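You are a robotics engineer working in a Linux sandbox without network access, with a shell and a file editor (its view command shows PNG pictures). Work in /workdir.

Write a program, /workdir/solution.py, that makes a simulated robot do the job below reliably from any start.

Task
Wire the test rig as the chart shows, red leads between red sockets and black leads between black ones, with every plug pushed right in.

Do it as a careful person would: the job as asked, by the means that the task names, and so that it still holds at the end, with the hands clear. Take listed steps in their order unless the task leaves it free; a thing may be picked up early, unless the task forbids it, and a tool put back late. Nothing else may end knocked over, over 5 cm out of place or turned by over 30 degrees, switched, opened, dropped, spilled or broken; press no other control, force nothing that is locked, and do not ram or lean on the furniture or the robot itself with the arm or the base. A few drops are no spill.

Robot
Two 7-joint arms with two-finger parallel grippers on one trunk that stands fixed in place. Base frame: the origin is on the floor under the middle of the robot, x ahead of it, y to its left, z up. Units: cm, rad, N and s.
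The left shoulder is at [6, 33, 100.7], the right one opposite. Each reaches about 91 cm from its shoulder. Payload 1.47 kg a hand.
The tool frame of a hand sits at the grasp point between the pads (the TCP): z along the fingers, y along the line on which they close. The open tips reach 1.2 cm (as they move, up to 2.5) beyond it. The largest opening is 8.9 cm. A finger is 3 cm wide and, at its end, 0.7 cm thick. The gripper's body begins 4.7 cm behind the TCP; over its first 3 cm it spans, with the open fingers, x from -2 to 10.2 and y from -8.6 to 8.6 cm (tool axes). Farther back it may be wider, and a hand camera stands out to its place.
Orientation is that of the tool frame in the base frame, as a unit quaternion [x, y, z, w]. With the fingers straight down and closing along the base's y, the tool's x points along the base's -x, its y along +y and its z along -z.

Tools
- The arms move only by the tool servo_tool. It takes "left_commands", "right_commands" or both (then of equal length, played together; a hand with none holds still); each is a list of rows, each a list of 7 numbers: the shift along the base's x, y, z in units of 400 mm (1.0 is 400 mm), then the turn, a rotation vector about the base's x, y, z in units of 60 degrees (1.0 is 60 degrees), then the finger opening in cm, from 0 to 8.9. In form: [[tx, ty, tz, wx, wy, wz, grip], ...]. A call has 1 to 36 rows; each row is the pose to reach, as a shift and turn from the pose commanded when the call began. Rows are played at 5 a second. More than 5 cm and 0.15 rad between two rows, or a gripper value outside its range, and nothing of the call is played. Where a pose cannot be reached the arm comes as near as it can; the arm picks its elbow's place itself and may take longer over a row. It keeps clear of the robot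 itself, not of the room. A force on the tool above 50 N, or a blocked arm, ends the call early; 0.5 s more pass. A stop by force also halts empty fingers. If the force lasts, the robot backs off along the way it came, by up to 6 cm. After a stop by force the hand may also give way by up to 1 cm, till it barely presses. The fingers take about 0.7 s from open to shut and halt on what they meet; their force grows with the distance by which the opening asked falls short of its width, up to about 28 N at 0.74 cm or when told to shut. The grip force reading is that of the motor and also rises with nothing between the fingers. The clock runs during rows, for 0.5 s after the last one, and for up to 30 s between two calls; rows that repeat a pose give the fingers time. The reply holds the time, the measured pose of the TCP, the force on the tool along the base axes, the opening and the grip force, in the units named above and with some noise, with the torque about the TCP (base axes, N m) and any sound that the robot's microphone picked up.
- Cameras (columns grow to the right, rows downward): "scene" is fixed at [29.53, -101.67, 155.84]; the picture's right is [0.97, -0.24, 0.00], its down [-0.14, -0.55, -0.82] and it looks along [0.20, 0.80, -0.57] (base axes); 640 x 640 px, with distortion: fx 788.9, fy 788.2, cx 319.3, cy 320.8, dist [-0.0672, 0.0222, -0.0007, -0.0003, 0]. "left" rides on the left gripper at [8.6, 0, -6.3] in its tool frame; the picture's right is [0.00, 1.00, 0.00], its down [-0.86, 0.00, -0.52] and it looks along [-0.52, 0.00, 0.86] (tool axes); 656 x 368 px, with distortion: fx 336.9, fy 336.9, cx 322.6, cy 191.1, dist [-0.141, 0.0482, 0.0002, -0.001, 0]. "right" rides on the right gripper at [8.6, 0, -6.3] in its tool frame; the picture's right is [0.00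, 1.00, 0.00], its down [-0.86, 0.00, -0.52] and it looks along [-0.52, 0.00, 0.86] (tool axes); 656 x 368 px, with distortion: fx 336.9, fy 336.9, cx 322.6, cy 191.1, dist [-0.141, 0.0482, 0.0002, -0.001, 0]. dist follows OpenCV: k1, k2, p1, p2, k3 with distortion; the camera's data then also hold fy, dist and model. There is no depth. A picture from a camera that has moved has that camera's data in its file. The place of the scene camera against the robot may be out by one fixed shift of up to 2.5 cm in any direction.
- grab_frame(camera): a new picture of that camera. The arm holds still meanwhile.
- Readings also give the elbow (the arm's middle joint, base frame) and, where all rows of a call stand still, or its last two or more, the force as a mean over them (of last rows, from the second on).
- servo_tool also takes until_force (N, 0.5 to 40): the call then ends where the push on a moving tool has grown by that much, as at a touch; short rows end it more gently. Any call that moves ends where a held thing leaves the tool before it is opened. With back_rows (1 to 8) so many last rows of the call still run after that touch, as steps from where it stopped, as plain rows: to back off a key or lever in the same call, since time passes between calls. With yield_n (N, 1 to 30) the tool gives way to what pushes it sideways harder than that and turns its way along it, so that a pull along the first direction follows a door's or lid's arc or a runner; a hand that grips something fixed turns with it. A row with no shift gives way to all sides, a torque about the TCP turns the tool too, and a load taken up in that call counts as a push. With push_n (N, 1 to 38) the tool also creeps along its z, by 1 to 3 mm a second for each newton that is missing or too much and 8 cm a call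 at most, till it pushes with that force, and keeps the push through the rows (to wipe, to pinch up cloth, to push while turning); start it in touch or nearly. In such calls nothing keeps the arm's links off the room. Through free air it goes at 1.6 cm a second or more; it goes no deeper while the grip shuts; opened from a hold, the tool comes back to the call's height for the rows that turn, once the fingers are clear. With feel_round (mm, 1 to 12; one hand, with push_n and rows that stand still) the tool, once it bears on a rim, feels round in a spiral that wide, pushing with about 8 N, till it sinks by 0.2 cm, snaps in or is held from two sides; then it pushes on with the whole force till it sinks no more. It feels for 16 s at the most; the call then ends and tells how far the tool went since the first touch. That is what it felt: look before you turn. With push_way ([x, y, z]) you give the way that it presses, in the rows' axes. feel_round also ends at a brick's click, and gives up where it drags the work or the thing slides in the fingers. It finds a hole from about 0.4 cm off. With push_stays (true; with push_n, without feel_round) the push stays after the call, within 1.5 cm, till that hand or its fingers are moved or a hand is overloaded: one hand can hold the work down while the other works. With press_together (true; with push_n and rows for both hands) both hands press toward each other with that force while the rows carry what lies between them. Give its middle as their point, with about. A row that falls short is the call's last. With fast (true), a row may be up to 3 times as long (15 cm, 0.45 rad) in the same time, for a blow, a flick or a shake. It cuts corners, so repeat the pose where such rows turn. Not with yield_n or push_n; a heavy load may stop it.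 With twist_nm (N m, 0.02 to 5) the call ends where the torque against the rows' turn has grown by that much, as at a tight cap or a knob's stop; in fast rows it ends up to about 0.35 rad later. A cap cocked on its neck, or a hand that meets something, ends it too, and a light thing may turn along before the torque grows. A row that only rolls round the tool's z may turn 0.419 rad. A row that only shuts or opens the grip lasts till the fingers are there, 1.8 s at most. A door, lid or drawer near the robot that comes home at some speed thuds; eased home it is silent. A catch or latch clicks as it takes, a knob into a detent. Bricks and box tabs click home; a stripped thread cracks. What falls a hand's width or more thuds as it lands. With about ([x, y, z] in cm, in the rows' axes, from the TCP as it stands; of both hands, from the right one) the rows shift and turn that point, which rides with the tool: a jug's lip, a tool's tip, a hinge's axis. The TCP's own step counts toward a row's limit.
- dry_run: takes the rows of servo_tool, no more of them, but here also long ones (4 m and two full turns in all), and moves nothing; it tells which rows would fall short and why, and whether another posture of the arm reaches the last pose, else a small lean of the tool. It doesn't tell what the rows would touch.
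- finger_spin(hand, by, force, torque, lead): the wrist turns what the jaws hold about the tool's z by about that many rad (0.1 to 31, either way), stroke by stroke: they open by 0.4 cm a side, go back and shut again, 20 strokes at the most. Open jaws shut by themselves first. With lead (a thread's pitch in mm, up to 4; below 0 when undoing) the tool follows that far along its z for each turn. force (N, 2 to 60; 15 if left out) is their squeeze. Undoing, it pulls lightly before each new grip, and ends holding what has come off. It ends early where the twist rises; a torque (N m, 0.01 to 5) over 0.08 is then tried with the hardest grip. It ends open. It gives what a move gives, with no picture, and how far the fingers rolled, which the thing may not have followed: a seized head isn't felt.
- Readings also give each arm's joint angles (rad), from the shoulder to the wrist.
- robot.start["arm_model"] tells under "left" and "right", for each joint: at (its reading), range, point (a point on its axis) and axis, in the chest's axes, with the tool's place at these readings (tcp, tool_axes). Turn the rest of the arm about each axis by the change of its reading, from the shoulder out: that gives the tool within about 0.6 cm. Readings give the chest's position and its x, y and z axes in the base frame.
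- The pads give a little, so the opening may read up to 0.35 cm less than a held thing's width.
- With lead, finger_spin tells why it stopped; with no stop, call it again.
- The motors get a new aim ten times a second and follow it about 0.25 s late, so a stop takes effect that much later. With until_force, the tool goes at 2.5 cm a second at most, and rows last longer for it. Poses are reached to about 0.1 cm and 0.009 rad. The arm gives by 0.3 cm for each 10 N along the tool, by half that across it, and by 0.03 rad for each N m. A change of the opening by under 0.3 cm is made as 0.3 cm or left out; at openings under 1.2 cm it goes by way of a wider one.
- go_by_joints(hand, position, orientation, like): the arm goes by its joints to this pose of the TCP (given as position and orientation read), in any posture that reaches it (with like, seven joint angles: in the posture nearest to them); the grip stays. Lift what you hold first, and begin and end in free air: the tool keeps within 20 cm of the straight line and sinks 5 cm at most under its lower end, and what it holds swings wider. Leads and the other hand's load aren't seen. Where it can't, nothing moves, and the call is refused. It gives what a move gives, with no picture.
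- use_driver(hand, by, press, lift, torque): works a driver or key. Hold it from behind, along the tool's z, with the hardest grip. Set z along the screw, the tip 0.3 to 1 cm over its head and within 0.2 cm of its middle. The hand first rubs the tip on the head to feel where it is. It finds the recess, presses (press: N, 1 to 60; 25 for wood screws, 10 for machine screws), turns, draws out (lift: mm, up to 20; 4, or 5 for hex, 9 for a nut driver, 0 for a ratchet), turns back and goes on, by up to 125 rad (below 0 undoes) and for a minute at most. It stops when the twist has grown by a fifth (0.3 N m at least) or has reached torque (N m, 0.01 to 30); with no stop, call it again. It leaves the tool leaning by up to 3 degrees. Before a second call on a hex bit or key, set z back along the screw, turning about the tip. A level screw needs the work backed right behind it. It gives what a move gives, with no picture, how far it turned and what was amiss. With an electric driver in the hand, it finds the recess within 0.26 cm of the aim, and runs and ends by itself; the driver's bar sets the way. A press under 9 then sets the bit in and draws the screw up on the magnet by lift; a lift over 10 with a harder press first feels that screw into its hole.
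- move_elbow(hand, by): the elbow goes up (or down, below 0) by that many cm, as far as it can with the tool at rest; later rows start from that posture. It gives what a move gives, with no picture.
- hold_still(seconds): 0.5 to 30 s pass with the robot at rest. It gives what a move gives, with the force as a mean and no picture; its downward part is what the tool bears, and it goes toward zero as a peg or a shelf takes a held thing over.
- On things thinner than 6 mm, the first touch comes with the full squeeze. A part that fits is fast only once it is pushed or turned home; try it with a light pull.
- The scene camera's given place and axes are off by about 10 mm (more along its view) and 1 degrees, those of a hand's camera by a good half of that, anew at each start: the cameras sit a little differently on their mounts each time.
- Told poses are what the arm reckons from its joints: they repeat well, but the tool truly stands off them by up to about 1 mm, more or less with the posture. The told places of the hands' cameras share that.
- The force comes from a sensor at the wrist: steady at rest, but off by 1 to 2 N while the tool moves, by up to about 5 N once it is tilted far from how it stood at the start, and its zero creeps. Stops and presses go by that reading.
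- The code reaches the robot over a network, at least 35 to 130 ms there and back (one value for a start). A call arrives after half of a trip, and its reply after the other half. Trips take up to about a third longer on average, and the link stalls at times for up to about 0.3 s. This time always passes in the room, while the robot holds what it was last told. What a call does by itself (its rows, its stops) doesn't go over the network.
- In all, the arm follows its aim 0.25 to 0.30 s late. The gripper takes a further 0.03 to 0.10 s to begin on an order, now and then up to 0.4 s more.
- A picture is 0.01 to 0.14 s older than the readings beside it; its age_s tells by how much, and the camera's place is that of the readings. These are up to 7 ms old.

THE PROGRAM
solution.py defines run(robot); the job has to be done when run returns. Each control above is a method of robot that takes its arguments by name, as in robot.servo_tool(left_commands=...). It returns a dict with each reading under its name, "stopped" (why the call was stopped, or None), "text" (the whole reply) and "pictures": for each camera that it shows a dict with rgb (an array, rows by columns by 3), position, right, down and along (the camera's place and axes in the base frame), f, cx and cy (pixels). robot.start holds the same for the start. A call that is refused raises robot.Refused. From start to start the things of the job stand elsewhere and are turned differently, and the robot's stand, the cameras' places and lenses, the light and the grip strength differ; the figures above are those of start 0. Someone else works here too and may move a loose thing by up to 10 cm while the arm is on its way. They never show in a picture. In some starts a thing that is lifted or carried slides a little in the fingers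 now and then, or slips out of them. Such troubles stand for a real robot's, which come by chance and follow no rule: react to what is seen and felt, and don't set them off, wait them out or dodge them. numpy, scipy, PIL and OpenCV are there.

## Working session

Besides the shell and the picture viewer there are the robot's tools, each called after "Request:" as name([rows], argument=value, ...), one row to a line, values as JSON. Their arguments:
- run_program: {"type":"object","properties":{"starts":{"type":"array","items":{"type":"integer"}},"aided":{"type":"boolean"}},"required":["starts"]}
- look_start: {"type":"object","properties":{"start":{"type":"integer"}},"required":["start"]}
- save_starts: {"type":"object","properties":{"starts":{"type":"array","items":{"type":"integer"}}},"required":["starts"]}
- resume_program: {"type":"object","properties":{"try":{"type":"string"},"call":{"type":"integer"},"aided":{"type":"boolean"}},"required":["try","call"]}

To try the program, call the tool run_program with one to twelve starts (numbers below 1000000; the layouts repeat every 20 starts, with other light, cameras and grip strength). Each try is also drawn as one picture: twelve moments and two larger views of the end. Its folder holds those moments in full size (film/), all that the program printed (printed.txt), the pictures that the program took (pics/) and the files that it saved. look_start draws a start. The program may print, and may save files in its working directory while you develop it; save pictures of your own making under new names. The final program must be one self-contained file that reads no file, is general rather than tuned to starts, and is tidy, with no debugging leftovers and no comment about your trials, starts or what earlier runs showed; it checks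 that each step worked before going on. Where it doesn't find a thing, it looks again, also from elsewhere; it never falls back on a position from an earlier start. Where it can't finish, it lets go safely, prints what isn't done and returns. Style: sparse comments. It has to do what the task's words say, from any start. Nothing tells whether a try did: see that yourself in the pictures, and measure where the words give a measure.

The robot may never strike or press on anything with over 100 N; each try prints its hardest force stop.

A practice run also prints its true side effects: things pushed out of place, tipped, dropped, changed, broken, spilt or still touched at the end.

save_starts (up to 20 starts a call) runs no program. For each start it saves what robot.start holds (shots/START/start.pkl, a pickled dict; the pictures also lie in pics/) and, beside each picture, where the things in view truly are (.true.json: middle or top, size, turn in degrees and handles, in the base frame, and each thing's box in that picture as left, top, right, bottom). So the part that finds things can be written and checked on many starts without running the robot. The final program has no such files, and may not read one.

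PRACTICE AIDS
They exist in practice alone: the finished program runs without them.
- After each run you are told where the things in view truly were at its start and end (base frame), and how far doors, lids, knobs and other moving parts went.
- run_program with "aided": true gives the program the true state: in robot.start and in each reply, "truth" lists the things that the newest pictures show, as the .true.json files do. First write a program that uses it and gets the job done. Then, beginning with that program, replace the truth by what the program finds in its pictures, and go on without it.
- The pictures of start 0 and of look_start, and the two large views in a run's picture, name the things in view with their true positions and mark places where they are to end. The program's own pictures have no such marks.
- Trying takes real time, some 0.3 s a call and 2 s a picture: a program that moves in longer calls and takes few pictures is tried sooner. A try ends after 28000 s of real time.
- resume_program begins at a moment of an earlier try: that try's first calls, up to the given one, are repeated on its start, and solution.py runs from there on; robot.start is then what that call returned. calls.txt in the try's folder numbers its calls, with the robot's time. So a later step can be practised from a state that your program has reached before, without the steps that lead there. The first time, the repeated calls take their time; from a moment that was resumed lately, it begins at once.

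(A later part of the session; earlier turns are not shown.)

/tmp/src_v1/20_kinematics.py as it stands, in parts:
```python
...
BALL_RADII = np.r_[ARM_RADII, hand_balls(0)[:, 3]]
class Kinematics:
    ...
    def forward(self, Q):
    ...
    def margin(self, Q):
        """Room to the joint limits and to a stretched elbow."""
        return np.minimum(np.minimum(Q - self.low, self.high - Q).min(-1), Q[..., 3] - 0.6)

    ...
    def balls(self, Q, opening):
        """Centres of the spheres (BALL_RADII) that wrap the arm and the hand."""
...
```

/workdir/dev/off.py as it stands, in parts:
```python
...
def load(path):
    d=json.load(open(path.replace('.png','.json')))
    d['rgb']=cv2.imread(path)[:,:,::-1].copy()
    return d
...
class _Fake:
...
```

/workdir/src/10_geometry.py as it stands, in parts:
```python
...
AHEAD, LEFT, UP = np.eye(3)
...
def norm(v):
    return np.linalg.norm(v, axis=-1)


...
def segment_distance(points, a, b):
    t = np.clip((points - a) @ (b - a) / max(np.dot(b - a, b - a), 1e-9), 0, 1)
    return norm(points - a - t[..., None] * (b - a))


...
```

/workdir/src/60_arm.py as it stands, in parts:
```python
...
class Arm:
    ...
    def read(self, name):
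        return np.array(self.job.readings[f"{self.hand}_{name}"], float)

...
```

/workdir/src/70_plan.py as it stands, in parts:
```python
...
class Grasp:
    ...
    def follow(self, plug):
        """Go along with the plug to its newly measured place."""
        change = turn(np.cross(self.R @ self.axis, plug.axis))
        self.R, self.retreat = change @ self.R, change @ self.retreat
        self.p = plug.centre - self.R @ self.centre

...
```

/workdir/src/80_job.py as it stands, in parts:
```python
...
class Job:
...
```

```bash
cd /workdir && cat dev/devwrap.py dev/off.py dev/e5.py dev/ev.sh; cat /tmp/t2.py /tmp/t3.py; ls runs
```

```text
# ---- development only
import time as _time, pickle as _pickle, sys as _sys, os as _os, glob as _glob
np.set_printoptions(precision=2, suppress=True, linewidth=220)
class _Log:
    def __init__(s, robot):
        s.r = robot; s.start = robot.start; s.Refused = robot.Refused; s.n = 0; s.t0 = _time.time()
    def __getattr__(s, name):
        f = getattr(s.r, name)
        def g(**k):
            try: r = f(**k)
            except s.Refused as e:
                print('  # refused', name, e); raise
            s.n += 1
            h = k.get('hand') or k.get('camera') or ('left' if 'left_commands' in k else 'right')
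            if name == 'grab_frame':
                fs = sorted(_glob.glob('pics/*.png'))
                print(f'  #{s.n} look {h} {_os.path.basename(fs[-1]) if fs else ""}')
                _Log.pics += 1
            else:
                ex = {a: b for a, b in k.items() if not a.endswith('commands') and a not in ('hand', 'position', 'orientation', 'like', 'push_way')}
                print(f"  #{s.n} {name[:5]} {h} n{len(k.get(h + '_commands', []))} {ex or ''} t{r['time']} real{_time.time() - s.t0:.0f} p{r[h + '_position']} F{r[h + '_contact_force']} w{r[h + '_gripper_width']} q{np.array(r[h + '_joint angles'])}",
                      ('dq %.2f' % np.abs(np.array(k['like']) - r[h + '_joint angles']).max()) if 'like' in k else '', (r['stopped'] or '')[:110],
                      [l for l in r['text'].split('\n') if ':' not in l or l.split(':')[0].startswith(('sound', 'heard', 'feel'))] or '')
            return r
        return g
_Log.pics = 0
def _p(p): return 'None' if p is None else f'{p.colour[0]}{p.centre}{p.axis}{p.score:.2f}'
def _plan(p): return 'None' if p is None else f'{p.arm.hand} cost {p.cost:.2f} grasp {p.grasp.cost:.2f} {p.grasp.kind} retreat {p.grasp.retreat} axis {p.grasp.axis} centre {p.grasp.centre} open {p.grasp.opening} yaw {p.yaw:.2f} swing {p.swing}'
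def _draw(v, plugs):
    im = v.rgb.copy()
    P = lambda x: np.clip(v.project(np.array(x))[0], -2000, 2000).round().astype(np.int32)
    for k, p in enumerate(plugs):
        if p.cord is not None:
            uv = P(p.cord); uv = uv[uv[:, 0] > -900]
            for q in uv: cv2.circle(im, tuple(q), 1, (0, 255, 255) if p.colour == 'red' else (0, 255, 0), -1)
        a = P([p.centre - p.axis * 1.35, p.centre + p.axis * 1.35, p.tip])
        if (a > -900).all():
            cv2.line(im, tuple(a[0]), tuple(a[1]), (255, 255, 255), 1); cv2.circle(im, tuple(a[2]), 3, (0, 0, 255), 1)
    return im
_seen = [0]
def dev(what, *a):
    if what == 'survey':
        job = a[0]
        print('SURVEY', a[1:], job.world.bench, job.left.mount, job.right.mount)
        _pickle.dump(dict(sockets=dict(job.world.sockets), wall=job.world.wall, mounts={h: x.mount for h, x in job.arms.items()}), open('state.pkl', 'wb'))
    elif what == 'seen':
        job, views = a; _seen[0] += 1
        print('SEEN', _seen[0], 'views', len(views), 'bench %.2f' % job.world.bench)
        for L in job.leads.values():
            ends = L.open_ends() + L.loose
            for i, p in enumerate(ends):
                print('     ', i, p.port or '', _p(p), 'mate', ends.index(p.mate) if p.mate in ends else None, '%.1f' % p.surety, 'cord', None if p.cord is None else len(p.cord), 'gap %.1f' % job.world.rig_distance(p.centre), 'UNDER' if any(t.port is None for t in p.under) else '')
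        ims = [_draw(v, job.plugs()) for v in views[-8:]]
        if len(ims) % 2: ims.append(ims[0] * 0)
        cv2.imwrite(f'seen{_seen[0]:02d}.jpg', np.vstack([np.hstack(ims[i:i + 2]) for i in range(0, len(ims), 2)])[:, :, ::-1])
        _pickle.dump(dict(leads={c: (L.loose, L.seated) for c, L in job.leads.items()} and {c: [dict(centre=p.centre, axis=p.axis, port=p.port, score=p.score, cord=p.cord, id=id(p), mate=id(p.mate)) for p in L.loose + list(L.seated.values())] for c, L in job.leads.items()},
                          q={h: x.q for h, x in job.arms.items()}, parked={h: x.parked for h, x in job.arms.items()}, bench=job.world.bench, sockets=dict(job.world.sockets)), open(f'seen{_seen[0]:02d}.pkl', 'wb'))
    elif what == 'arch': print('ARCH', a[0].colour, a[0].port, [(e.port or _p(e), round(v[0], 2)) for e, v in a[2].items()], 'OK' if a[1] in a[2] else 'NOT FOLLOWED')
    elif what == 'near': print('NEAR', _p(a[0]), '->', _p(a[1]))
    elif what == 'plan': print('PLAN', a[1], _p(a[0]), _plan(a[2]))
    elif what == 'track':
        if a[1] > a[2] + 0.08: print('TRACK', list(a[0].local)[0][0], '%.2f %.2f' % a[1:3], a[3], '%.3f' % a[4], 'MOVED' if a[1] >= max(0.42, a[2] + 0.25) else '')
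    elif what == 'option': print('   option %.2f' % a[0], a[2], _p(a[1]), _plan(a[3])[:60], '' if a[3] is None else 'yaw %.2f' % a[3].yaw)
    elif what == 'shift': print('SHIFT', _p(a[0]), _plan(a[1]))
    elif what == 'pushed': print('PUSHED %.2f' % a[1], a[2])
    elif what == 'touch': print('TOUCH', bool(a[0]), np.array(a[1:]))
    else: print(what.upper(), *[np.round(x, 2) if isinstance(x, (float, np.ndarray)) else x for x in a])
_run = run
def run(robot):
    out = _sys.stdout
    _sys.stdout = open('log.txt', 'w', buffering=1)
    try:
        _run(_Log(robot))
    finally:
        _sys.stdout = out
        L = open('log.txt').read().splitlines()
        print('snaps', sum(l.startswith('PUSHED') and 'True' in l for l in L), 'troubles', sum(l.startswith(('OUT-', 'LOW-', 'HIGH-')) for l in L), *[l for l in L if l.startswith('Not done')])
import glob,pickle,time,json,sys,os
for f in sorted(glob.glob('/workdir/src/*.py')): exec(compile(open(f).read(),f,'exec'))
def dev(*a): pass
np.set_printoptions(precision=2,suppress=True,linewidth=200)
def load(path):
    d=json.load(open(path.replace('.png','.json')))
    d['rgb']=cv2.imread(path)[:,:,::-1].copy()
    return d
def loadrun(run):
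    st=pickle.load(open(f'{run}/state.pkl','rb'))
    w=World(); w.wall=max(st.get('wall',0),st['sockets']['OUT','red'][1]+17)
    w.set_rig(st['sockets'],[mkview(f,st) for f in looks(run,1)] if os.path.exists(f'{run}/seen01.pkl') else [])
    return st,w
def mkview(f,st,opening=8.9):
    h='left' if 'left' in os.path.basename(f) else 'right'
    v=View(load(f),st['mounts'][h],h,opening); v.name=os.path.basename(f); return v
def draw(v,plugs=(),paths=(),w=None):
    im=v.rgb.copy()
    P=lambda x:np.clip(v.project(np.array(x))[0],-2000,2000).round().astype(np.int32)
    for k,p in enumerate(paths):
        if p is not None and len(p):
            uv=P(p); uv=uv[uv[:,0]>-900]
            if len(uv): cv2.polylines(im,[uv],False,[(0,255,255),(0,255,0),(255,0,255),(255,255,0),(80,120,255),(255,160,0)][k%6],1)
    for p in plugs:
        a=P([p.centre-p.axis*1.35,p.centre+p.axis*1.35,p.tip])
        if (a>-900).all():
            cv2.line(im,tuple(a[0]),tuple(a[1]),(0,255,0),1); cv2.circle(im,tuple(a[2]),3,(0,0,255),1)
            cv2.putText(im,'%.2f'%p.score,tuple(a[2]+4),0,0.35,(255,255,255))
    if w:
        for m,ax,lo,hi in [(b.middle,b.axes,b.low,b.high) for b in w.units]:
            for z in (0,lo[2]):
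                uv=P(m+np.array([[lo[0],lo[1],z],[hi[0],lo[1],z],[hi[0],hi[1],z],[lo[0],hi[1],z]])@ax.T)
                for q in uv: cv2.circle(im,tuple(q),2,(0,255,255),-1)
    cv2.putText(im,getattr(v,'name',''),(3,12),0,0.4,(255,255,0))
    return im
def save(ims,out,cols=2):
    ims=list(ims)
    while len(ims)%cols: ims.append(ims[0]*0)
    cv2.imwrite(out,np.vstack([np.hstack(ims[i:i+cols]) for i in range(0,len(ims),cols)])[:,:,::-1])
def looks(run,n):
    """Picture files that fed SEEN n."""
    L=open(f'{run}/log.txt').read().splitlines()
    i=[k for k,l in enumerate(L) if l.startswith(f'SEEN {n} ')][0]
    c=int(L[i].split()[3])
    return [f'{run}/pics/'+l.split()[-1] for l in L[:i] if ' look ' in l][-min(c,8):]
class _Fake:
    class Refused(Exception): pass
    def __init__(s,S): s.start=pickle.load(open(f'/workdir/shots/{S%20}/start.pkl','rb'))
def setq(job,h,q):
    a=job.arms[h]; p,R=(x[0] for x in a.kin.forward(q)[:2])
    job.readings.update({f'{h}_joint angles':q,f'{h}_position':p,f'{h}_orientation':Rotation.from_matrix(R).as_quat()})
def offjob(run,n):
    """A job in the state of SEEN n of a run."""
    S=int(run.split('start')[-1]); job=Job(_Fake(S)); st,w=loadrun(run)
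    job.world.__dict__.update(w.__dict__); w=job.world
    d=pickle.load(open(f'{run}/seen{n:02d}.pkl','rb'))
    if 'sockets' in d:
        w.wall=st['wall']
        for b in w.units:
            pl=np.array([d['sockets'][k] for k in b.local]); side=pl[0]-pl[-1]; b.put(pl.mean(0),np.arctan2(-side[0],side[1])); w.sockets.update(b.sockets())
    for h in HANDS: setq(job,h,d['q'][h]); job.arms[h].parked=d['parked'][h]; job.arms[h].mount[:]=st['mounts'][h]
    for c,L in d['leads'].items():
        by={}
        for e in L:
            p=Plug(c,e['centre'],e['axis'],e['score']); job.leads[c].loose.append(p); by[e.get('id')]=p
            if e['port']: job.leads[c].seat(p,e['port'])
            p.cord=e['cord']
        for e in L:
            if 'id' in e: by[e['id']].mate=by.get(e['mate']); by[e['id']].surety=3
    w.arches=np.concatenate([np.zeros((0,3))]+[p.cord for p in job.plugs() if p.port and p.cord is not None])
    return job,st
def pp(p): return 'None' if p is None else f'{p.colour[0]}{p.centre}{p.axis}{p.score:.2f}'
def pg(g): return f'{g.kind} {g.cost:.2f} retreat {g.retreat} axis {g.axis} centre {g.centre} open {g.opening} trail {g.trail:.0f}'
def pplan(p): return 'None' if p is None else f'{p.arm.hand} cost {p.cost:.2f} {pg(p.grasp)} yaw {p.yaw:.2f} swing {p.swing}'

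import pickle
def dev(*a): pass
np.set_printoptions(precision=2, suppress=True, linewidth=200)
def run(robot):
    job = Job(robot); w = job.world; w.row = 44.2; w.wall = 48.6
    L, A = job.left, job.right
    rng = np.random.default_rng(0); out = []
    def rows(arm, poses):
        p0, R0 = arm.pose
        return [[*map(float, np.r_[(p - p0) / 40, turn_between(R0, R) / (np.pi / 3)]), arm.grip] for p, R in poses]
    def probe(arm, n, ys):
        for i in range(n):
            yaw, pitch = rng.uniform(-1.0, 1.2), rng.choice([0.18, 0.4, 0.8])
            R = frame(np.cos(pitch) * heading(yaw) - np.sin(pitch) * UP, UP)
            p = np.array([rng.uniform(28, 48), rng.uniform(*ys), rng.uniform(82, 92)])
            poses = interpolate([arm.pose, (p, R)], 1.5, 0.06)[:36]
            r = robot.dry_run(**{arm.hand + '_commands': rows(arm, poses)})
            out.append(dict(hand=arm.hand, q=arm.q, other=arm.other.q, poses=poses, text=r['text']))
    for arm in (L, A): arm.move(np.r_[arm.pose[0][:2], 108])
    L.park(); A.set_grip(1.2); L.set_grip(1.2)
    for p, yaw in (((34, 2, 92), -1.57), ((30, 12, 92), -1.0), ((32, -20, 92), -1.57)):
        print(A.go([(np.array(p, float), frame(-UP, heading(yaw)))]), A.q)
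        probe(A, 40, (p[1] - 15, p[1] + 22))
    A.park()
    for p, yaw in (((34, 30, 92), -1.57), ((30, 10, 92), -1.57), ((32, -15, 92), -1.57)):
        print(L.go([(np.array(p, float), frame(-UP, heading(yaw)))]), L.q)
        probe(L, 40, (p[1] - 22, p[1] + 8))
    pickle.dump(out, open('dry.pkl', 'wb'))
#!/bin/sh
# main events of a run: dev/ev.sh 013_start0
awk '/^  #[0-9]/{n=$1; if ($0 ~ /stopped|refused/ && $0 !~ /push_n/ && $0 !~ /until_force.: [34]}/) print substr($0,1,110); next} /^(PLAN|SHIFT)/{print n, substr($0,1,112); next} /^(OUT-|LOW-|HIGH-|The |Not done|SURVEY|LAY|TRACK.*MOVED|  # refused)/{print n, substr($0,1,120); next} /^SEEN/{printf "[%s seen %s] ", n, $2} /^PUSHED/{if ($3!="True") print n, $0}' runs/$1/log.txt
exec(open('/workdir/dev/off.py').read())
def one(S):
    out=[]
    global dev
    dev=lambda w,*a: out.append(f"   option {a[0]:.2f} {a[2]} {pp(a[1])} {pplan(a[3])}") if w=="option" else None
    run=glob.glob(f'runs/00[67]_start{S}')[0]
    if not os.path.exists(run+'/state.pkl'): return ''
    job=Job(_Fake(S)); st,w=loadrun(run)
    fs=sorted(f for f in glob.glob(run+'/pics/*.png') if 'scene' not in f)
    views=[mkview(f,st,8.9 if '000_' in f else 2.36) for f in fs]
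    job.world.set_rig(st['sockets'],views); job.world.wall=w.wall
    for a in job.arms.values():
        p=a.kin.shoulder+([22,-1,15] if a.hand=='left' else [24,-14,15])
        Q,ok=a.kin.solve(a.q[None],p,frame(-UP,heading(0.3))); setq(job,a.hand,Q[0]); a.parked=Q[0]
    t=time.time(); job.take_in(views); t1=time.time()
    job.plug_in=lambda plug,port,plan: out.append(f'  PLUG {port} {pp(plug)} {pplan(plan)}')
    job.shift=lambda plug,plan: out.append(f'  SHIFT {pp(plug)} {pplan(plan)}')
    try: job.step()
    except Trouble as e: out.append(str(e))
    return f'== {S} row {job.world.row:.0f} TW {job.world.sockets["TWEETER","red"]} see {t1-t:.0f}s plan {time.time()-t1:.0f}s loose {[len(L.loose) for L in job.leads.values()]} gaps '+' '.join('%.1f'%job.world.rig_distance(p.centre) for p in job.plugs() if job.world.rig_distance(p.centre)<5)+'\n'+'\n'.join(out)+'\n'
from multiprocessing import Pool
cv2.setNumThreads(1)
for s in Pool(2).imap(one,[int(a) for a in sys.argv[1:]] or range(20)): print(s,end='',flush=True)
exec(open('/workdir/dev/off.py').read())
job,st=offjob('runs/013_start7',16); w=job.world
print(job.left.kin.low,job.left.kin.high); print({k:v for k,v in w.sockets.items() if k[0] in('OUT','IN','LOW')},w.wall,[b.yaw for b in w.units])
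print(job.left.kin.points-job.left.kin.shoulder, job.left.kin.at, job.left.kin.tcp)
for key in [('OUT','red'),('OUT','black'),('IN','red'),('IN','black')]:
  for lean in (0.18,0.4):
    g=side_grasp('barrel',np.array([30,30,74.65]),LEFT,0,lean,3,0.57)
    for arm in (job.left,job.right):
        s=''
        for off in np.arange(-1.5,1.6,0.25):
            yaw=w.unit_of(key).yaw+off
            p,R=g.over(w.sockets[key],yaw,-PIN_L)
            Q,ok=arm.kin.solve(arm.kin.seeds(p),p,R,0.05)
            Q=Q[ok]
            if not len(Q): s+='     -     '; continue
            l,h,c=arm.clearance(Q,True); m=arm.kin.margin(Q)
            i=np.argmax(np.minimum(m*8,l))
            s+=' %4.1f/%4.1f%s'%(m[i],l[i],'*' if h[i]<0 else ' ')
        print(key,lean,arm.hand[0],s)
002_start2
003_start2
004_start0
004_start1
004_start7
005_start2
006_start0
006_start1
006_start2
006_start3
006_start4
006_start5
006_start6
006_start7
006_start8
006_start9
007_start10
007_start11
007_start12
007_start13
007_start14
007_start15
007_start16
007_start17
007_start18
007_start19
008_start2
008_start5
009_start2
010_start5
011_start5
012_start5
013_start0
013_start2
013_start5
013_start7
014_start7
015_start7
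```

```bash
cd /workdir && cat > /tmp/d1.py <<'E'
exec(open('/workdir/dev/off.py').read())
import re, collections
D=pickle.load(open('runs/015_start7/dry.pkl','rb'))
print(len(D))
c=collections.Counter(re.sub(r'[-\d.]+','N',d['text'])[:260] for d in D)
for k,v in c.most_common(25): print(v,repr(k))
print(D[0]['text']); 
for d in D[:240:24]: print(d['hand'],d['q'],d['other'],len(d['poses']),d['text'][:400])
E
python3 /tmp/d1.py; cat runs/015_start7/printed.txt | head
```

```text
240
184 'every row is in reach'
2 'right hand would fall short: row N, N, N, N, N, N (row N: the arm would meet the other arm; short by N cm and N rad; no clear posture reaches the last pose from here; it does with the tool turned by [N, N, N] rad about the base axes)'
2 'right hand would fall short: row N, N, N, N, N, N, N, N, N (row N: the arm would meet the other arm; short by N cm and N rad; no clear posture reaches the last pose from here)'
2 'right hand would fall short: row N, N, N, N, N, N, N (row N: the arm would meet the other arm; short by N cm and N rad; no clear posture reaches the last pose from here; it does with the tool turned by [N, N, N] rad about the base axes)'
2 'left hand would fall short: row N, N, N, N, N (row N: joint N at its end (N is at the shoulder); short by N cm and N rad; another posture of the arm reaches the last pose)'
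2 'left hand would fall short: row N, N, N, N, N, N, N, N, N, N, N, N, N, N, N, N, N, N, N, N (row N: joint N, N at its end (N is at the shoulder); short by N cm and N rad; no clear posture reaches the last pose from here; it does with the tool turned by [N, N, N'
2 'left hand would fall short: row N, N, N, N, N, N, N, N, N, N, N, N, N, N (row N: joint N, N at its end (N is at the shoulder); short by N cm and N rad; no clear posture reaches the last pose from here; it does with the tool turned by [N, N, N] rad about the ba'
2 'left hand would fall short: row N, N (row N: the arm is stretched; short by N cm and N rad; no clear posture reaches the last pose from here; it does with the tool turned by [N, N, N] rad about the base axes)'
1 "right hand would fall short: row N (row N: the arm would meet the robot's body; short by N cm and N rad; no clear posture reaches the last pose from here; it does with the tool turned by [N, N, N] rad about the base axes)"
1 'right hand would fall short: row N, N, N, N, N, N, N, N, N, N (row N: the arm would meet the other arm; short by N cm and N rad; another posture of the arm reaches the last pose)'
1 'right hand would fall short: row N, N, N, N, N, N, N, N, N, N, N, N, N, N (row N: the arm would meet the other arm; short by N cm and N rad; another posture of the arm reaches the last pose)'
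1 'right hand would fall short: row N, N, N, N, N, N, N, N, N, N, N, N (row N: the arm would meet the other arm; short by N cm and N rad; another posture of the arm reaches the last pose)'
1 'right hand would fall short: row N, N, N, N, N, N (row N: the arm would meet the other arm; short by N cm and N rad; another posture of the arm reaches the last pose)'
1 'right hand would fall short: row N, N, N, N, N, N, N, N, N, N, N, N, N (row N: the arm would meet the other arm; short by N cm and N rad; no clear posture reaches the last pose from here)'
1 "right hand would fall short: row N, N, N, N, N, N, N, N, N, N, N, N (row N: the arm would meet the robot's body; short by N cm and N rad; another posture of the arm reaches the last pose)"
1 'right hand would fall short: row N, N, N, N, N, N, N (row N: joint N, N at its end (N is at the shoulder); short by N cm and N rad; another posture of the arm reaches the last pose)'
1 'right hand would fall short: row N, N, N, N, N, N, N, N, N, N, N, N, N, N, N, N, N, N, N, N, N (row N: joint N at its end (N is at the shoulder); short by N cm and N rad; another posture of the arm reaches the last pose)'
1 'right hand would fall short: row N, N, N, N, N, N, N, N, N, N, N, N (row N: joint N, N at its end (N is at the shoulder); short by N cm and N rad; another posture of the arm reaches the last pose)'
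1 'right hand would fall short: row N, N, N, N, N, N, N, N, N, N, N, N, N, N, N, N, N (row N: joint N at its end (N is at the shoulder); short by N cm and N rad; no clear posture reaches the last pose from here; it does with the tool turned by [N, N, N] rad about'
1 'right hand would fall short: row N, N (row N: joint N at its end (N is at the shoulder); short by N cm and N rad; another posture of the arm reaches the last pose)'
1 'right hand would fall short: row N, N, N, N, N, N, N, N, N, N, N, N, N (row N: joint N at its end (N is at the shoulder); short by N cm and N rad; no clear posture reaches the last pose from here; it does with the tool turned by [N, N, N] rad about the base ax'
1 'right hand would fall short: row N, N, N, N, N, N, N, N, N, N, N, N, N, N, N, N, N, N, N (row N: joint N at its end (N is at the shoulder); short by N cm and N rad; no clear posture reaches the last pose from here; it does with the tool turned by [N, N, N] rad'
1 "left hand would fall short: row N, N, N, N, N, N (row N: the arm would meet the robot's body; short by N cm and N rad; another posture of the arm reaches the last pose)"
1 'left hand would fall short: row N, N, N, N, N, N, N, N, N, N (row N: joint N at its end (N is at the shoulder); short by N cm and N rad; no clear posture reaches the last pose from here; it does with the tool turned by [N, N, N] rad about the base axes)'
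1 'left hand would fall short: row N, N, N, N, N, N, N, N, N, N, N, N, N, N, N, N, N, N, N, N (row N: joint N, N at its end (N is at the shoulder); short by N cm and N rad; another posture of the arm reaches the last pose)'
right hand would fall short: row 36 (row 36: the arm would meet the robot's body; short by 0.5 cm and 0.07 rad; no clear posture reaches the last pose from here; it does with the tool turned by [-0.017, -0.192, -0.175] rad about the base axes)
right [ 0.86 -0.02  0.03  2.2  -0.    0.96  2.46] [-0.37 -0.82  0.2   2.13  0.15  1.82 -1.1 ] 36 right hand would fall short: row 36 (row 36: the arm would meet the robot's body; short by 0.5 cm and 0.07 rad; no clear posture reaches the last pose from here; it does with the tool turned by [-0.017, -0.192, -0.175] rad about the base axes)
right [ 0.86 -0.02  0.03  2.2  -0.    0.96  2.46] [-0.37 -0.82  0.2   2.13  0.15  1.82 -1.1 ] 17 every row is in reach
right [ 0.94  0.18  0.15  1.96 -0.03  1.    2.11] [-0.37 -0.82  0.2   2.13  0.15  1.82 -1.1 ] 36 every row is in reach
right [ 0.94  0.18  0.15  1.96 -0.03  1.    2.11] [-0.37 -0.82  0.2   2.13  0.15  1.82 -1.1 ] 33 every row is in reach
right [ 0.6  -0.59 -0.14  2.71 -0.09  1.02  2.1 ] [-0.37 -0.82  0.2   2.13  0.15  1.82 -1.1 ] 36 every row is in reach
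left [-0.14 -0.64  0.24  2.73  0.16  1.05 -1.6 ] [ 0.79 -0.95 -0.6   1.99 -0.52  1.96  0.49] 36 left hand would fall short: row 21, 22, 23, 24, 25 (row 21: joint 4 at its end (1 is at the shoulder); short by 0.2 cm and 0.07 rad; another posture of the arm reaches the last pose)
left [-0.14 -0.64  0.24  2.73  0.16  1.05 -1.6 ] [ 0.79 -0.95 -0.6   1.99 -0.52  1.96  0.49] 25 every row is in reach
left [ 0.06 -0.52  0.66  2.57  0.36  1.03 -1.11] [ 0.79 -0.95 -0.6   1.99 -0.52  1.96  0.49] 34 every row is in reach
left [ 0.06 -0.52  0.66  2.57  0.36  1.03 -1.11] [ 0.79 -0.95 -0.6   1.99 -0.52  1.96  0.49] 36 every row is in reach
left [ 0.26  0.46  0.95  1.79 -0.42  1.11 -0.21] [ 0.79 -0.95 -0.6   1.99 -0.52  1.96  0.49] 35 every row is in reach
True [ 0.86 -0.02  0.03  2.2  -0.    0.96  2.46]
True [ 0.94  0.18  0.15  1.96 -0.03  1.    2.11]
True [ 0.6  -0.59 -0.14  2.71 -0.09  1.02  2.1 ]
True [-0.14 -0.64  0.24  2.73  0.16  1.05 -1.6 ]
True [ 0.06 -0.52  0.66  2.57  0.36  1.03 -1.11]
True [ 0.26  0.46  0.95  1.79 -0.42  1.11 -0.21]
```

```bash
cd /workdir && cat > /tmp/d2.py <<'E'
exec(open('/workdir/dev/off.py').read())
import re, collections
D=pickle.load(open('runs/015_start7/dry.pkl','rb'))
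job=Job(_Fake(7))
def segd(a,b,c,d):
    t=np.linspace(0,1,25)[:,None]
    return segment_distance(a+t*(b-a),c,d).min()
out=[]
for d in D:
    arm=job.arms[d['hand']]
    Q,ok=arm.kin.follow(d['q'][None],[p for p,_ in d['poses']],[R for _,R in d['poses']]); Q=Q[:,0]
    m=re.search(r'\(row (\d+): ([^;]*);',d['text'])
    k,why=(int(m.group(1))-1,m.group(2)) if m else (len(Q),'ok')
    B=arm.kin.balls(Q,1.2); T=arm.other.kin.balls(d['other'],1.2)[0]
    dd=norm(B[:,:,None]-T[None,None])-BALL_RADII[:,None]-BALL_RADII[None]
    mine=dd.reshape(len(Q),-1).min(1)
    def chain(a,q):
        p,R,P,A=a.kin.forward(q); return np.r_[P[0][[0,2,3,4]],p]
    C2=chain(arm.other,d['other'])
    def segs(q):
        C=chain(arm,q); return np.array([[segd(C[i],C[i+1],C2[j],C2[j+1]) for j in range(4)] for i in range(4)])
    if 'other arm' in why:
        i,j=np.unravel_index(dd[k].argmin(),dd[k].shape)
        S=segs(Q[k])
        print('HIT',d['hand'],k,'ball %.1f'%mine[k],i,j,'seg %.1f'%S.min(),np.unravel_index(S.argmin(),S.shape),Q[k],'p',d['poses'][k][0])
    elif 'body' in why:
        p,R,P,A=arm.kin.forward(Q[k]); print('BODY',d['hand'],k,Q[k],'wrist',P[0,4],'elbow',P[0,3],'p',p[0])
    elif why!='ok':
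        print('LIM',d['hand'],k,why[:30],Q[k],'%.2f'%arm.kin.margin(Q[k]), '%.2f'%arm.kin.margin(Q[:k+1]).min())
    if k>2:
        kk=mine[:k-1].argmin(); S=segs(Q[kk]); p,R,P,A=arm.kin.forward(Q[:k-1])
        out.append((mine[kk],S.min(),np.unravel_index(S.argmin(),S.shape),np.unravel_index(dd[kk].argmin(),dd[kk].shape),why[:20],arm.kin.margin(Q[:k-1]).min(),P[:,4,0].min()))
for o in sorted(out,key=lambda o:o[0])[:20]: print('pass %.1f %.1f'%o[:2],o[2:5])
print(sorted(round(o[5],2) for o in out if o[4]=='ok')[:30]); print(sorted(round(o[6],1) for o in out if o[4]=='ok')[:30])
print(job.left.kin.points, job.left.kin.tcp)
E
python3 /tmp/d2.py | sed 's/np.int64//g; s/np.float64//g'
```

```text
BODY right 35 [ 0.81 -0.9   0.18  3.22 -1.98  0.48  2.44] wrist [ 11.93 -24.03 105.43] elbow [ -8.31 -46.79 122.88] p [ 28.96 -12.    90.18]
HIT right 23 ball 11.8 11 45 seg 21.2 ((2), (0)) [ 1.26  0.58  0.08  1.77 -1.08  1.3   2.47] p [36.49 13.97 85.63]
HIT right 22 ball 10.3 12 0 seg 23.3 ((2), (0)) [ 1.24  0.33  0.21  2.01 -1.04  1.45  2.63] p [31.21  7.95 91.47]
HIT right 19 ball 10.2 12 0 seg 22.2 ((2), (0)) [ 1.24  0.42  0.18  1.9  -0.95  1.34  2.68] p [30.89 11.35 88.45]
HIT right 15 ball 4.2 11 42 seg 11.8 ((2), (0)) [ 1.43  1.28 -0.07  0.44 -0.75  1.89  2.1 ] p [33.91 24.46 89.09]
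HIT right 15 ball 4.5 11 42 seg 11.4 ((2), (0)) [ 1.44  1.18 -0.03  0.61 -0.7   1.94  2.24] p [31.27 21.94 88.6 ]
HIT right 7 ball -1.6 12 45 seg 11.0 ((2), (3)) [ 1.15  0.73  0.07  1.19 -0.44  1.46  2.2 ] p [36.92 20.12 90.87]
HIT right 17 ball 11.5 12 0 seg 23.3 ((2), (0)) [ 1.29  0.4   0.11  1.97 -1.01  1.27  2.44] p [31.94 10.76 87.45]
HIT right 16 ball 11.9 12 0 seg 22.2 ((2), (0)) [ 1.3   0.5   0.05  1.83 -1.01  1.16  2.44] p [33.9  16.07 86.69]
HIT right 18 ball 11.5 11 30 seg 20.8 ((2), (0)) [ 1.31  0.5   0.08  1.79 -0.88  1.66  2.51] p [32.83  5.71 90.92]
HIT right 7 ball -0.5 12 45 seg 12.1 ((2), (3)) [ 1.14  0.68  0.06  1.27 -0.43  1.48  2.29] p [36.22 17.69 90.25]
HIT right 21 ball 7.1 11 30 seg 16.5 ((3), (3)) [ 1.35  0.64  0.02  1.53 -1.16  1.01  2.11] p [34.61 29.06 91.41]
BODY right 24 [-1.04 -0.62  1.43  3.33 -0.29 -1.08  1.3 ] wrist [ 13.61 -33.28  96.51] elbow [  2.26 -16.24 125.02] p [ 35.24 -23.23  86.6 ]
LIM right 24 joint 2, 4 at its end (1 is at [ 0.67 -1.77 -0.22  3.33 -0.69  1.13  1.03] -0.17 -0.17
LIM right 15 joint 4 at its end (1 is at th [ 0.44 -1.46 -0.25  3.33 -0.58  0.72  1.49] -0.18 -0.18
LIM right 24 joint 2, 4 at its end (1 is at [ 0.51 -1.48 -0.52  3.28 -0.66  0.84  0.82] -0.12 -0.12
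LIM right 18 joint 4 at its end (1 is at th [ 0.53 -1.22  0.15  3.29 -0.81  0.71  1.93] -0.13 -0.13
LIM right 28 joint 4 at its end (1 is at th [ 0.38 -0.8   0.61  3.19 -1.53  0.54  2.49] -0.03 -0.03
LIM right 22 joint 4 at its end (1 is at th [ 0.59 -1.06  0.42  3.27 -0.93  0.62  2.19] -0.11 -0.11
LIM right 17 joint 4 at its end (1 is at th [ 0.41 -1.18 -0.05  3.32 -0.75  0.44  1.72] -0.16 -0.16
LIM left 20 joint 4 at its end (1 is at th [ 0.04 -1.1   0.89  3.28  0.7   0.23 -0.44] -0.12 -0.12
BODY left 21 [-0.   -0.88 -0.77  3.22  1.03  0.67 -2.36] wrist [ 14.96  40.21 103.02] elbow [-14.15  36.64 122.33] p [33.68 29.94 88.49]
LIM left 16 joint 2, 4 at its end (1 is at [-0.05 -1.23  0.29  3.32  0.63  0.5  -1.08] -0.16 -0.16
LIM left 15 joint 4 at its end (1 is at th [ 0.51 -0.95  0.18  3.22  1.27  0.28 -1.51] -0.07 -0.07
LIM left 14 joint 2, 4 at its end (1 is at [ 0.02 -1.25 -0.08  3.29  0.79  0.75 -1.65] -0.14 -0.14
LIM left 16 joint 2, 4 at its end (1 is at [ 0.05 -1.49  0.47  3.29  0.62  0.78 -0.85] -0.14 -0.14
LIM left 23 joint 4 at its end (1 is at th [-0.11 -1.06  0.88  3.28  0.66  0.24 -0.33] -0.12 -0.12
LIM left 15 joint 2, 4 at its end (1 is at [-0.28 -1.47 -0.11  3.31  0.59  0.96 -1.51] -0.15 -0.15
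LIM left 15 joint 4 at its end (1 is at th [ 0.38 -0.82 -0.09  3.21  1.3   0.41 -1.83] -0.05 -0.05
LIM left 16 joint 2, 4 at its end (1 is at [-0.23 -1.27 -0.2   3.28  0.67  0.8  -1.65] -0.12 -0.12
LIM left 29 joint 5 at its end (1 is at th [ 1.98 -1.38 -2.11  3.07 -0.05 -1.7  -1.28] -0.04 -0.06
LIM left 16 joint 2, 4 at its end (1 is at [-0.07 -1.31  0.24  3.3   0.6   0.52 -1.18] -0.15 -0.15
LIM left 13 joint 2, 4 at its end (1 is at [ 0.27 -1.17  0.28  3.29  0.9   0.53 -1.24] -0.13 -0.13
LIM left 26 joint 4 at its end (1 is at th [-0.07 -1.25  0.82  3.27  0.73  0.57 -0.15] -0.11 -0.11
LIM left 16 joint 2, 4 at its end (1 is at [ 0.15 -1.31  0.19  3.31  0.85  0.51 -1.28] -0.15 -0.15
BODY left 24 [ 0.08 -0.71 -0.88  3.18  1.12  0.94 -2.53] wrist [ 15.78  41.37 101.7 ] elbow [-10.21  38.32 125.11] p [32.46 25.47 90.03]
LIM left 16 joint 2, 4 at its end (1 is at [-0.06 -1.19 -0.04  3.29  0.75  0.57 -1.5 ] -0.13 -0.13
LIM left 14 joint 4 at its end (1 is at th [ 0.23 -1.24  0.42  3.3   0.79  0.49 -1.05] -0.14 -0.14
LIM left 17 joint 4 at its end (1 is at th [ 0.42 -1.38  0.67  3.29  1.01  0.64 -0.59] -0.13 -0.13
LIM left 24 joint 5 at its end (1 is at th [ 0.03 -0.62  0.82  3.16  3.15  0.75 -2.77] -0.09 -0.09
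BODY left 28 [ 0.97  0.69  0.18  3.06  0.93 -1.71  0.3 ] wrist [ 8.8  23.87 87.61] elbow [ 18.02  13.72 119.94] p [33.5  16.41 86.42]
LIM left 25 joint 5, 7 at its end (1 is at [ 0.18 -0.41  0.76  3.02  3.18  0.95 -2.87] -0.12 -0.12
LIM left 34 the arm is stretched [ 1.19  1.07  0.06  0.5  -0.65  1.67  1.71] -0.10 -0.40
HIT left 29 ball 12.2 12 0 seg 14.2 ((2), (0)) [ 1.21  0.97  0.32  1.08 -1.19  1.52  1.74] p [ 37.14 -27.29  87.5 ]
LIM left 30 the arm is stretched [ 1.34  1.24  0.19  0.52 -0.91  1.5   1.66] -0.08 -0.08
HIT left 25 ball 10.6 12 0 seg 16.6 ((3), (0)) [ 1.08  0.62  0.49  1.69 -1.42  1.33  1.82] p [ 30.53 -25.09  90.64]
LIM left 34 the arm is stretched [ 1.34  1.16 -0.    0.52 -0.94  1.69  1.74] -0.08 -0.20
HIT left 23 ball 8.4 12 0 seg 15.7 ((3), (0)) [ 1.11  0.69  0.48  1.49 -1.24  1.41  1.55] p [ 30.61 -25.76  91.15]
HIT left 32 ball 12.5 12 0 seg 15.7 ((2), (0)) [ 1.09  0.69  0.48  1.65 -1.18  1.62  2.16] p [ 30.76 -16.26  87.18]
HIT left 25 ball 11.5 12 0 seg 17.2 ((3), (0)) [ 1.1   0.69  0.4   1.56 -1.55  1.18  1.82] p [ 34.54 -30.32  91.72]
HIT left 28 ball 13.4 12 0 seg 16.1 ((2), (0)) [ 1.14  0.82  0.34  1.41 -1.55  1.35  1.91] p [ 39.12 -28.55  90.57]
HIT left 27 ball 8.4 12 0 seg 15.2 ((3), (0)) [ 1.15  0.75  0.45  1.37 -1.12  1.56  1.72] p [ 30.78 -23.65  90.62]
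HIT left 24 ball 12.2 12 0 seg 16.6 ((2), (0)) [ 1.12  0.79  0.37  1.41 -1.39  1.26  1.65] p [ 36.73 -29.05  89.11]
HIT left 25 ball 10.9 12 0 seg 16.2 ((2), (0)) [ 1.09  0.71  0.47  1.53 -1.11  1.45  1.72] p [ 30.52 -21.35  86.93]
LIM left 33 the arm is stretched [ 1.17  1.03  0.18  0.54 -0.8   1.62  1.73] -0.06 -0.36
LIM left 35 the arm is stretched [ 1.37  1.27  0.22  0.35 -0.89  1.81  1.82] -0.25 -0.25
pass -0.1 9.9 (((3), (3)), ((12), (61)), 'ok')
pass 0.8 13.2 (((2), (3)), ((12), (33)), 'the arm would meet t')
pass 1.6 13.7 (((2), (3)), ((12), (33)), 'the arm would meet t')
pass 1.8 14.9 (((2), (3)), ((12), (44)), 'the arm would meet t')
pass 2.2 14.6 (((2), (3)), ((12), (45)), 'ok')
pass 2.7 15.7 (((2), (3)), ((12), (45)), 'the arm would meet t')
pass 4.5 18.3 (((3), (3)), ((12), (30)), 'the arm would meet t')
pass 5.2 18.5 (((3), (3)), ((12), (45)), 'ok')
pass 6.2 20.1 (((3), (3)), ((12), (37)), 'ok')
pass 6.5 22.1 (((2), (3)), ((12), (17)), 'ok')
pass 7.3 20.4 (((2), (3)), ((12), (58)), 'ok')
pass 7.4 20.9 (((3), (3)), ((12), (46)), 'the arm is stretched')
pass 7.5 21.7 (((2), (3)), ((12), (17)), 'ok')
pass 7.5 24.1 (((3), (3)), ((12), (17)), 'ok')
pass 7.5 24.2 (((3), (3)), ((12), (17)), 'ok')
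pass 7.7 24.5 (((3), (3)), ((12), (17)), 'the arm would meet t')
pass 7.8 20.3 (((2), (3)), ((12), (45)), 'ok')
pass 7.9 25.0 (((3), (3)), ((12), (17)), 'ok')
pass 8.0 24.2 (((3), (3)), ((12), (17)), 'the arm would meet t')
pass 8.2 25.1 (((3), (3)), ((12), (17)), 'ok')
[(-0.49), (-0.45), (-0.43), (-0.41), (-0.38), (-0.35), (-0.33), (-0.32), (-0.32), (-0.3), (-0.24), (-0.2), (-0.18), (-0.17), (-0.14), (-0.14), (-0.12), (-0.12), (-0.11), (-0.11), (-0.1), (-0.09), (-0.08), (-0.08), (-0.07), (-0.04), (-0.03), (-0.03), (-0.03), (-0.03)]
[(7.9), (7.9), (9.0), (9.2), (10.2), (11.2), (11.4), (11.7), (11.8), (12.1), (12.2), (12.2), (12.4), (12.7), (12.8), (12.8), (13.0), (13.1), (13.4), (13.4), (13.5), (13.5), (13.5), (13.7), (13.8), (14.0), (14.1), (14.4), (14.5), (14.7)]
[[  5.99  33.   100.71]
 [  5.99  33.   100.71]
 [ -7.12  35.89 126.75]
 [ -2.58  34.81 129.16]
 [ 31.57  26.8  130.82]
 [ 31.57  26.8  130.82]
 [ 38.96  25.07 121.11]] [ 38.94  25.05 106.13]
```

```bash
cd /workdir && cat > /tmp/d3.py <<'E'
exec(open('/workdir/dev/off.py').read())
import re, collections
D=pickle.load(open('runs/015_start7/dry.pkl','rb'))
job=Job(_Fake(7))
out=[];own=[]
for d in D:
    arm=job.arms[d['hand']]
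    Q,ok=arm.kin.follow(d['q'][None],[p for p,_ in d['poses']],[R for _,R in d['poses']]); Q=Q[:,0]
    m=re.search(r'\(row (\d+): ([^;]*);',d['text'])
    k,why=(int(m.group(1))-1,m.group(2)) if m else (len(Q),'ok')
    B=arm.kin.balls(Q,1.2); post=arm.other.kin.shoulder
    dd=segment_distance(B,post-30*UP,post+3*UP)-BALL_RADII
    post=arm.kin.shoulder
    do=(segment_distance(B,post-30*UP,post+3*UP)-BALL_RADII)[:,8:]
    mast=(np.hypot(B[...,0]+9,B[...,1])-BALL_RADII)
    if 'other arm' in why:
        i=dd[k].argmin(); j=mast[k].argmin(); print('HIT',d['hand'],k,'post %.1f'%dd[k].min(),i,B[k,i],'mast %.1f'%mast[k].min(),j,B[k,j], 'neck',B[k,12],'wrist',B[k,9])
    if 'body' in why: print('BODY %.1f'%do[k].min(),8+do[k].argmin(),'mast %.1f'%mast[k].min(), B[k,12],B[k,9])
    if k>2:
        kk=dd[:k-1].min(1).argmin(); out.append((round(dd[kk].min(),1),dd[kk].argmin(),B[kk,dd[kk].argmin()],why[:12],d['hand']))
        if why=='ok': kk=do.min(1).argmin(); own.append((round(do.min(),1),round(arm.kin.margin(Q[kk]),2)))
for o in sorted(out,key=lambda o:o[0])[:25]: print(o)
print(sorted(own)[:30])
E
python3 /tmp/d3.py | sed 's/np.int64//g; s/np.float64//g'
```

```text
BODY 3.8 8 mast 21.9 [  7.93 -20.12 100.27] [ 11.93 -24.03 105.43]
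HIT right 23 post 11.5 12 [17.41 21.93 99.15] mast 12.2 2 [  4.49 -11.53 122.59] neck [17.41 21.93 99.15] wrist [ 17.99  15.75 103.55]
HIT right 22 post 12.8 12 [ 11.91  16.9  104.02] mast 11.9 4 [  6.06  -8.64 128.41] neck [ 11.91  16.9  104.02] wrist [ 12.31  11.   108.8 ]
HIT right 19 post 11.0 12 [ 13.58  19.63 104.  ] mast 12.0 4 [  7.25  -6.52 127.3 ] neck [ 13.58  19.63 104.  ] wrist [ 14.27  13.27 108.11]
HIT right 15 post 3.1 10 [ 13.19  30.87 103.67] mast 6.9 2 [  3.14  -2.56 103.44] neck [ 18.86  37.33 103.85] wrist [ 15.97  30.83 106.54]
HIT right 15 post 2.4 10 [ 12.22  30.41 104.36] mast 6.6 2 [  2.67  -3.09 106.76] neck [ 18.05  36.65 103.4 ] wrist [ 15.26  30.53 106.96]
HIT right 7 post 19.0 10 [ 24.08  21.86 113.56] mast 13.9 2 [  8.28  -8.8  119.46] neck [ 30.    28.08 113.2 ] wrist [ 27.73  21.04 114.98]
HIT right 17 post 12.3 12 [ 13.66  18.12 102.33] mast 11.7 4 [  6.94  -6.58 126.8 ] neck [ 13.66  18.12 102.33] wrist [ 14.64  11.89 106.59]
HIT right 16 post 11.0 12 [ 15.85  21.22 102.74] mast 12.1 4 [  8.07  -4.33 125.48] neck [ 15.85  21.22 102.74] wrist [ 17.08  14.57 106.23]
HIT right 18 post 11.9 12 [ 16.83  20.87 102.07] mast 11.5 4 [  7.38  -4.4  125.92] neck [ 16.83  20.87 102.07] wrist [ 15.53  15.56 107.37]
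HIT right 7 post 19.2 10 [ 23.91  20.77 113.09] mast 14.1 2 [  8.07  -9.56 120.42] neck [ 29.89  26.89 112.28] wrist [ 27.58  19.98 114.48]
HIT right 21 post 6.4 12 [ 14.71  27.01 105.9 ] mast 10.5 2 [  3.26 -10.31 121.2 ] neck [ 14.71  27.01 105.9 ] wrist [ 17.09  20.15 108.17]
BODY 1.5 10 mast 8.4 [ 15.79 -27.68 101.17] [ 13.61 -33.28  96.51]
BODY 4.5 10 mast 26.6 [17.72 45.8  98.67] [ 14.96  40.21 103.02]
BODY 5.3 10 mast 27.7 [18.59 45.11 95.71] [ 15.78  41.37 101.7 ]
BODY 2.5 10 mast 21.8 [10.41 20.45 94.2 ] [ 8.8  23.87 87.61]
HIT left 29 post 7.7 11 [ 15.54 -25.57 102.11] mast 15.8 3 [ 11.22   6.62 113.82] neck [ 18.14 -33.75 101.9 ] wrist [ 18.09 -26.79 104.93]
HIT left 25 post 4.8 12 [  9.36 -24.44 103.35] mast 18.2 6 [ 14.04  -2.48 119.12] neck [  9.36 -24.44 103.35] wrist [ 11.81 -18.31 107.1 ]
HIT left 23 post 3.2 12 [ 11.22 -28.08 106.27] mast 17.6 3 [ 10.83  11.78 121.23] neck [ 11.22 -28.08 106.27] wrist [ 12.87 -21.36 109.39]
HIT left 32 post 5.3 12 [ 11.64 -25.05 100.09] mast 18.0 3 [ 11.19  11.94 121.32] neck [ 11.64 -25.05 100.09] wrist [ 12.27 -19.25 104.95]
HIT left 25 post 5.3 12 [ 13.03 -26.36 103.21] mast 18.1 3 [ 11.49  11.67 120.96] neck [ 13.03 -26.36 103.21] wrist [ 15.94 -20.15 106.48]
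HIT left 28 post 6.7 12 [ 16.31 -28.93 100.05] mast 17.4 3 [ 11.97   9.27 117.92] neck [ 16.31 -28.93 100.05] wrist [ 17.78 -22.49 103.8 ]
HIT left 27 post 3.6 12 [ 12.9  -30.04 106.41] mast 16.8 3 [ 10.68  10.42 119.77] neck [ 12.9  -30.04 106.41] wrist [ 13.49 -23.27 109.8 ]
HIT left 24 post 6.3 12 [ 15.92 -29.08 102.41] mast 17.7 3 [ 12.07   9.79 118.59] neck [ 15.92 -29.08 102.41] wrist [ 17.85 -22.39 105.42]
HIT left 25 post 4.8 12 [ 13.27 -27.36 103.56] mast 18.1 3 [ 11.58  11.58 120.84] neck [ 13.27 -27.36 103.56] wrist [ 14.45 -20.76 107.14]
((5.3), (12), array([ 13.46, -28.14, 107.48]), 'the arm woul', 'left')
((5.8), (12), array([ 12.32, -26.09, 107.64]), 'the arm woul', 'left')
((5.9), (10), array([ 13.87,  27.58, 107.44]), 'the arm woul', 'right')
((6.3), (10), array([ 14.79,  27.97, 107.07]), 'the arm woul', 'right')
((6.5), (12), array([ 13.97, -25.6 , 104.93]), 'the arm woul', 'left')
((6.6), (11), array([ 15.92, -28.47, 105.31]), 'the arm is s', 'left')
((6.7), (12), array([ 11.78, -23.56, 101.35]), 'the arm woul', 'left')
((6.8), (11), array([ 14.7 , -28.55, 109.14]), 'the arm is s', 'left')
((7.0), (12), array([ 10.49, -22.63, 104.92]), 'the arm woul', 'left')
((7.5), (12), array([ 13.97, -24.29, 104.84]), 'the arm woul', 'left')
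((7.7), (12), array([ 15.43,  26.51, 107.51]), 'the arm woul', 'right')
((7.8), (12), array([ 16.57, -26.89, 104.1 ]), 'the arm woul', 'left')
((7.9), (12), array([ 18.18, -31.59, 103.2 ]), 'the arm woul', 'left')
((7.9), (12), array([ 16.54, -26.7 , 101.7 ]), 'the arm woul', 'left')
((9.3), (11), array([ 18.94, -28.43, 102.73]), 'the arm is s', 'left')
((9.4), (10), array([ 16.25,  23.79, 103.38]), 'ok', 'right')
((9.6), (12), array([ 19.85, -30.73,  98.81]), 'ok', 'left')
((10.0), (12), array([ 20.07, -30.12,  93.41]), 'ok', 'left')
((10.3), (12), array([18.04, 24.54, 96.21]), 'ok', 'right')
((10.3), (12), array([ 14.47, -20.99,  92.61]), 'ok', 'left')
((12.0), (12), array([ 21.32, -27.18,  92.56]), 'ok', 'left')
((12.2), (12), array([ 17.17,  20.83, 105.16]), 'the arm woul', 'right')
((12.2), (12), array([ 21.04,  25.96, 101.44]), 'ok', 'right')
((12.6), (12), array([ 17.75,  20.75, 104.65]), 'the arm woul', 'right')
((12.7), (12), array([ 18.61,  21.41, 101.2 ]), 'the arm woul', 'right')
[((2.6), (-0.13)), ((3.4), (-0.11)), ((3.6), (-0.11)), ((4.8), (-0.05)), ((5.0), (-0.02)), ((5.1), (-0.03)), ((5.2), (-0.02)), ((5.3), (-0.02)), ((5.4), (-0.03)), ((5.5), (0.06)), ((5.7), (-0.02)), ((5.8), (-0.01)), ((6.4), (0.05)), ((6.5), (0.06)), ((6.6), (0.05)), ((7.5), (0.05)), ((7.8), (0.11)), ((7.9), (0.09)), ((7.9), (0.09)), ((8.0), (0.07)), ((8.1), (0.04)), ((8.6), (0.09)), ((8.9), (0.1)), ((9.1), (0.15)), ((9.6), (0.09)), ((9.6), (0.11)), ((9.6), (0.12)), ((9.7), (0.13)), ((9.8), (0.14)), ((9.8), (0.16))]
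```

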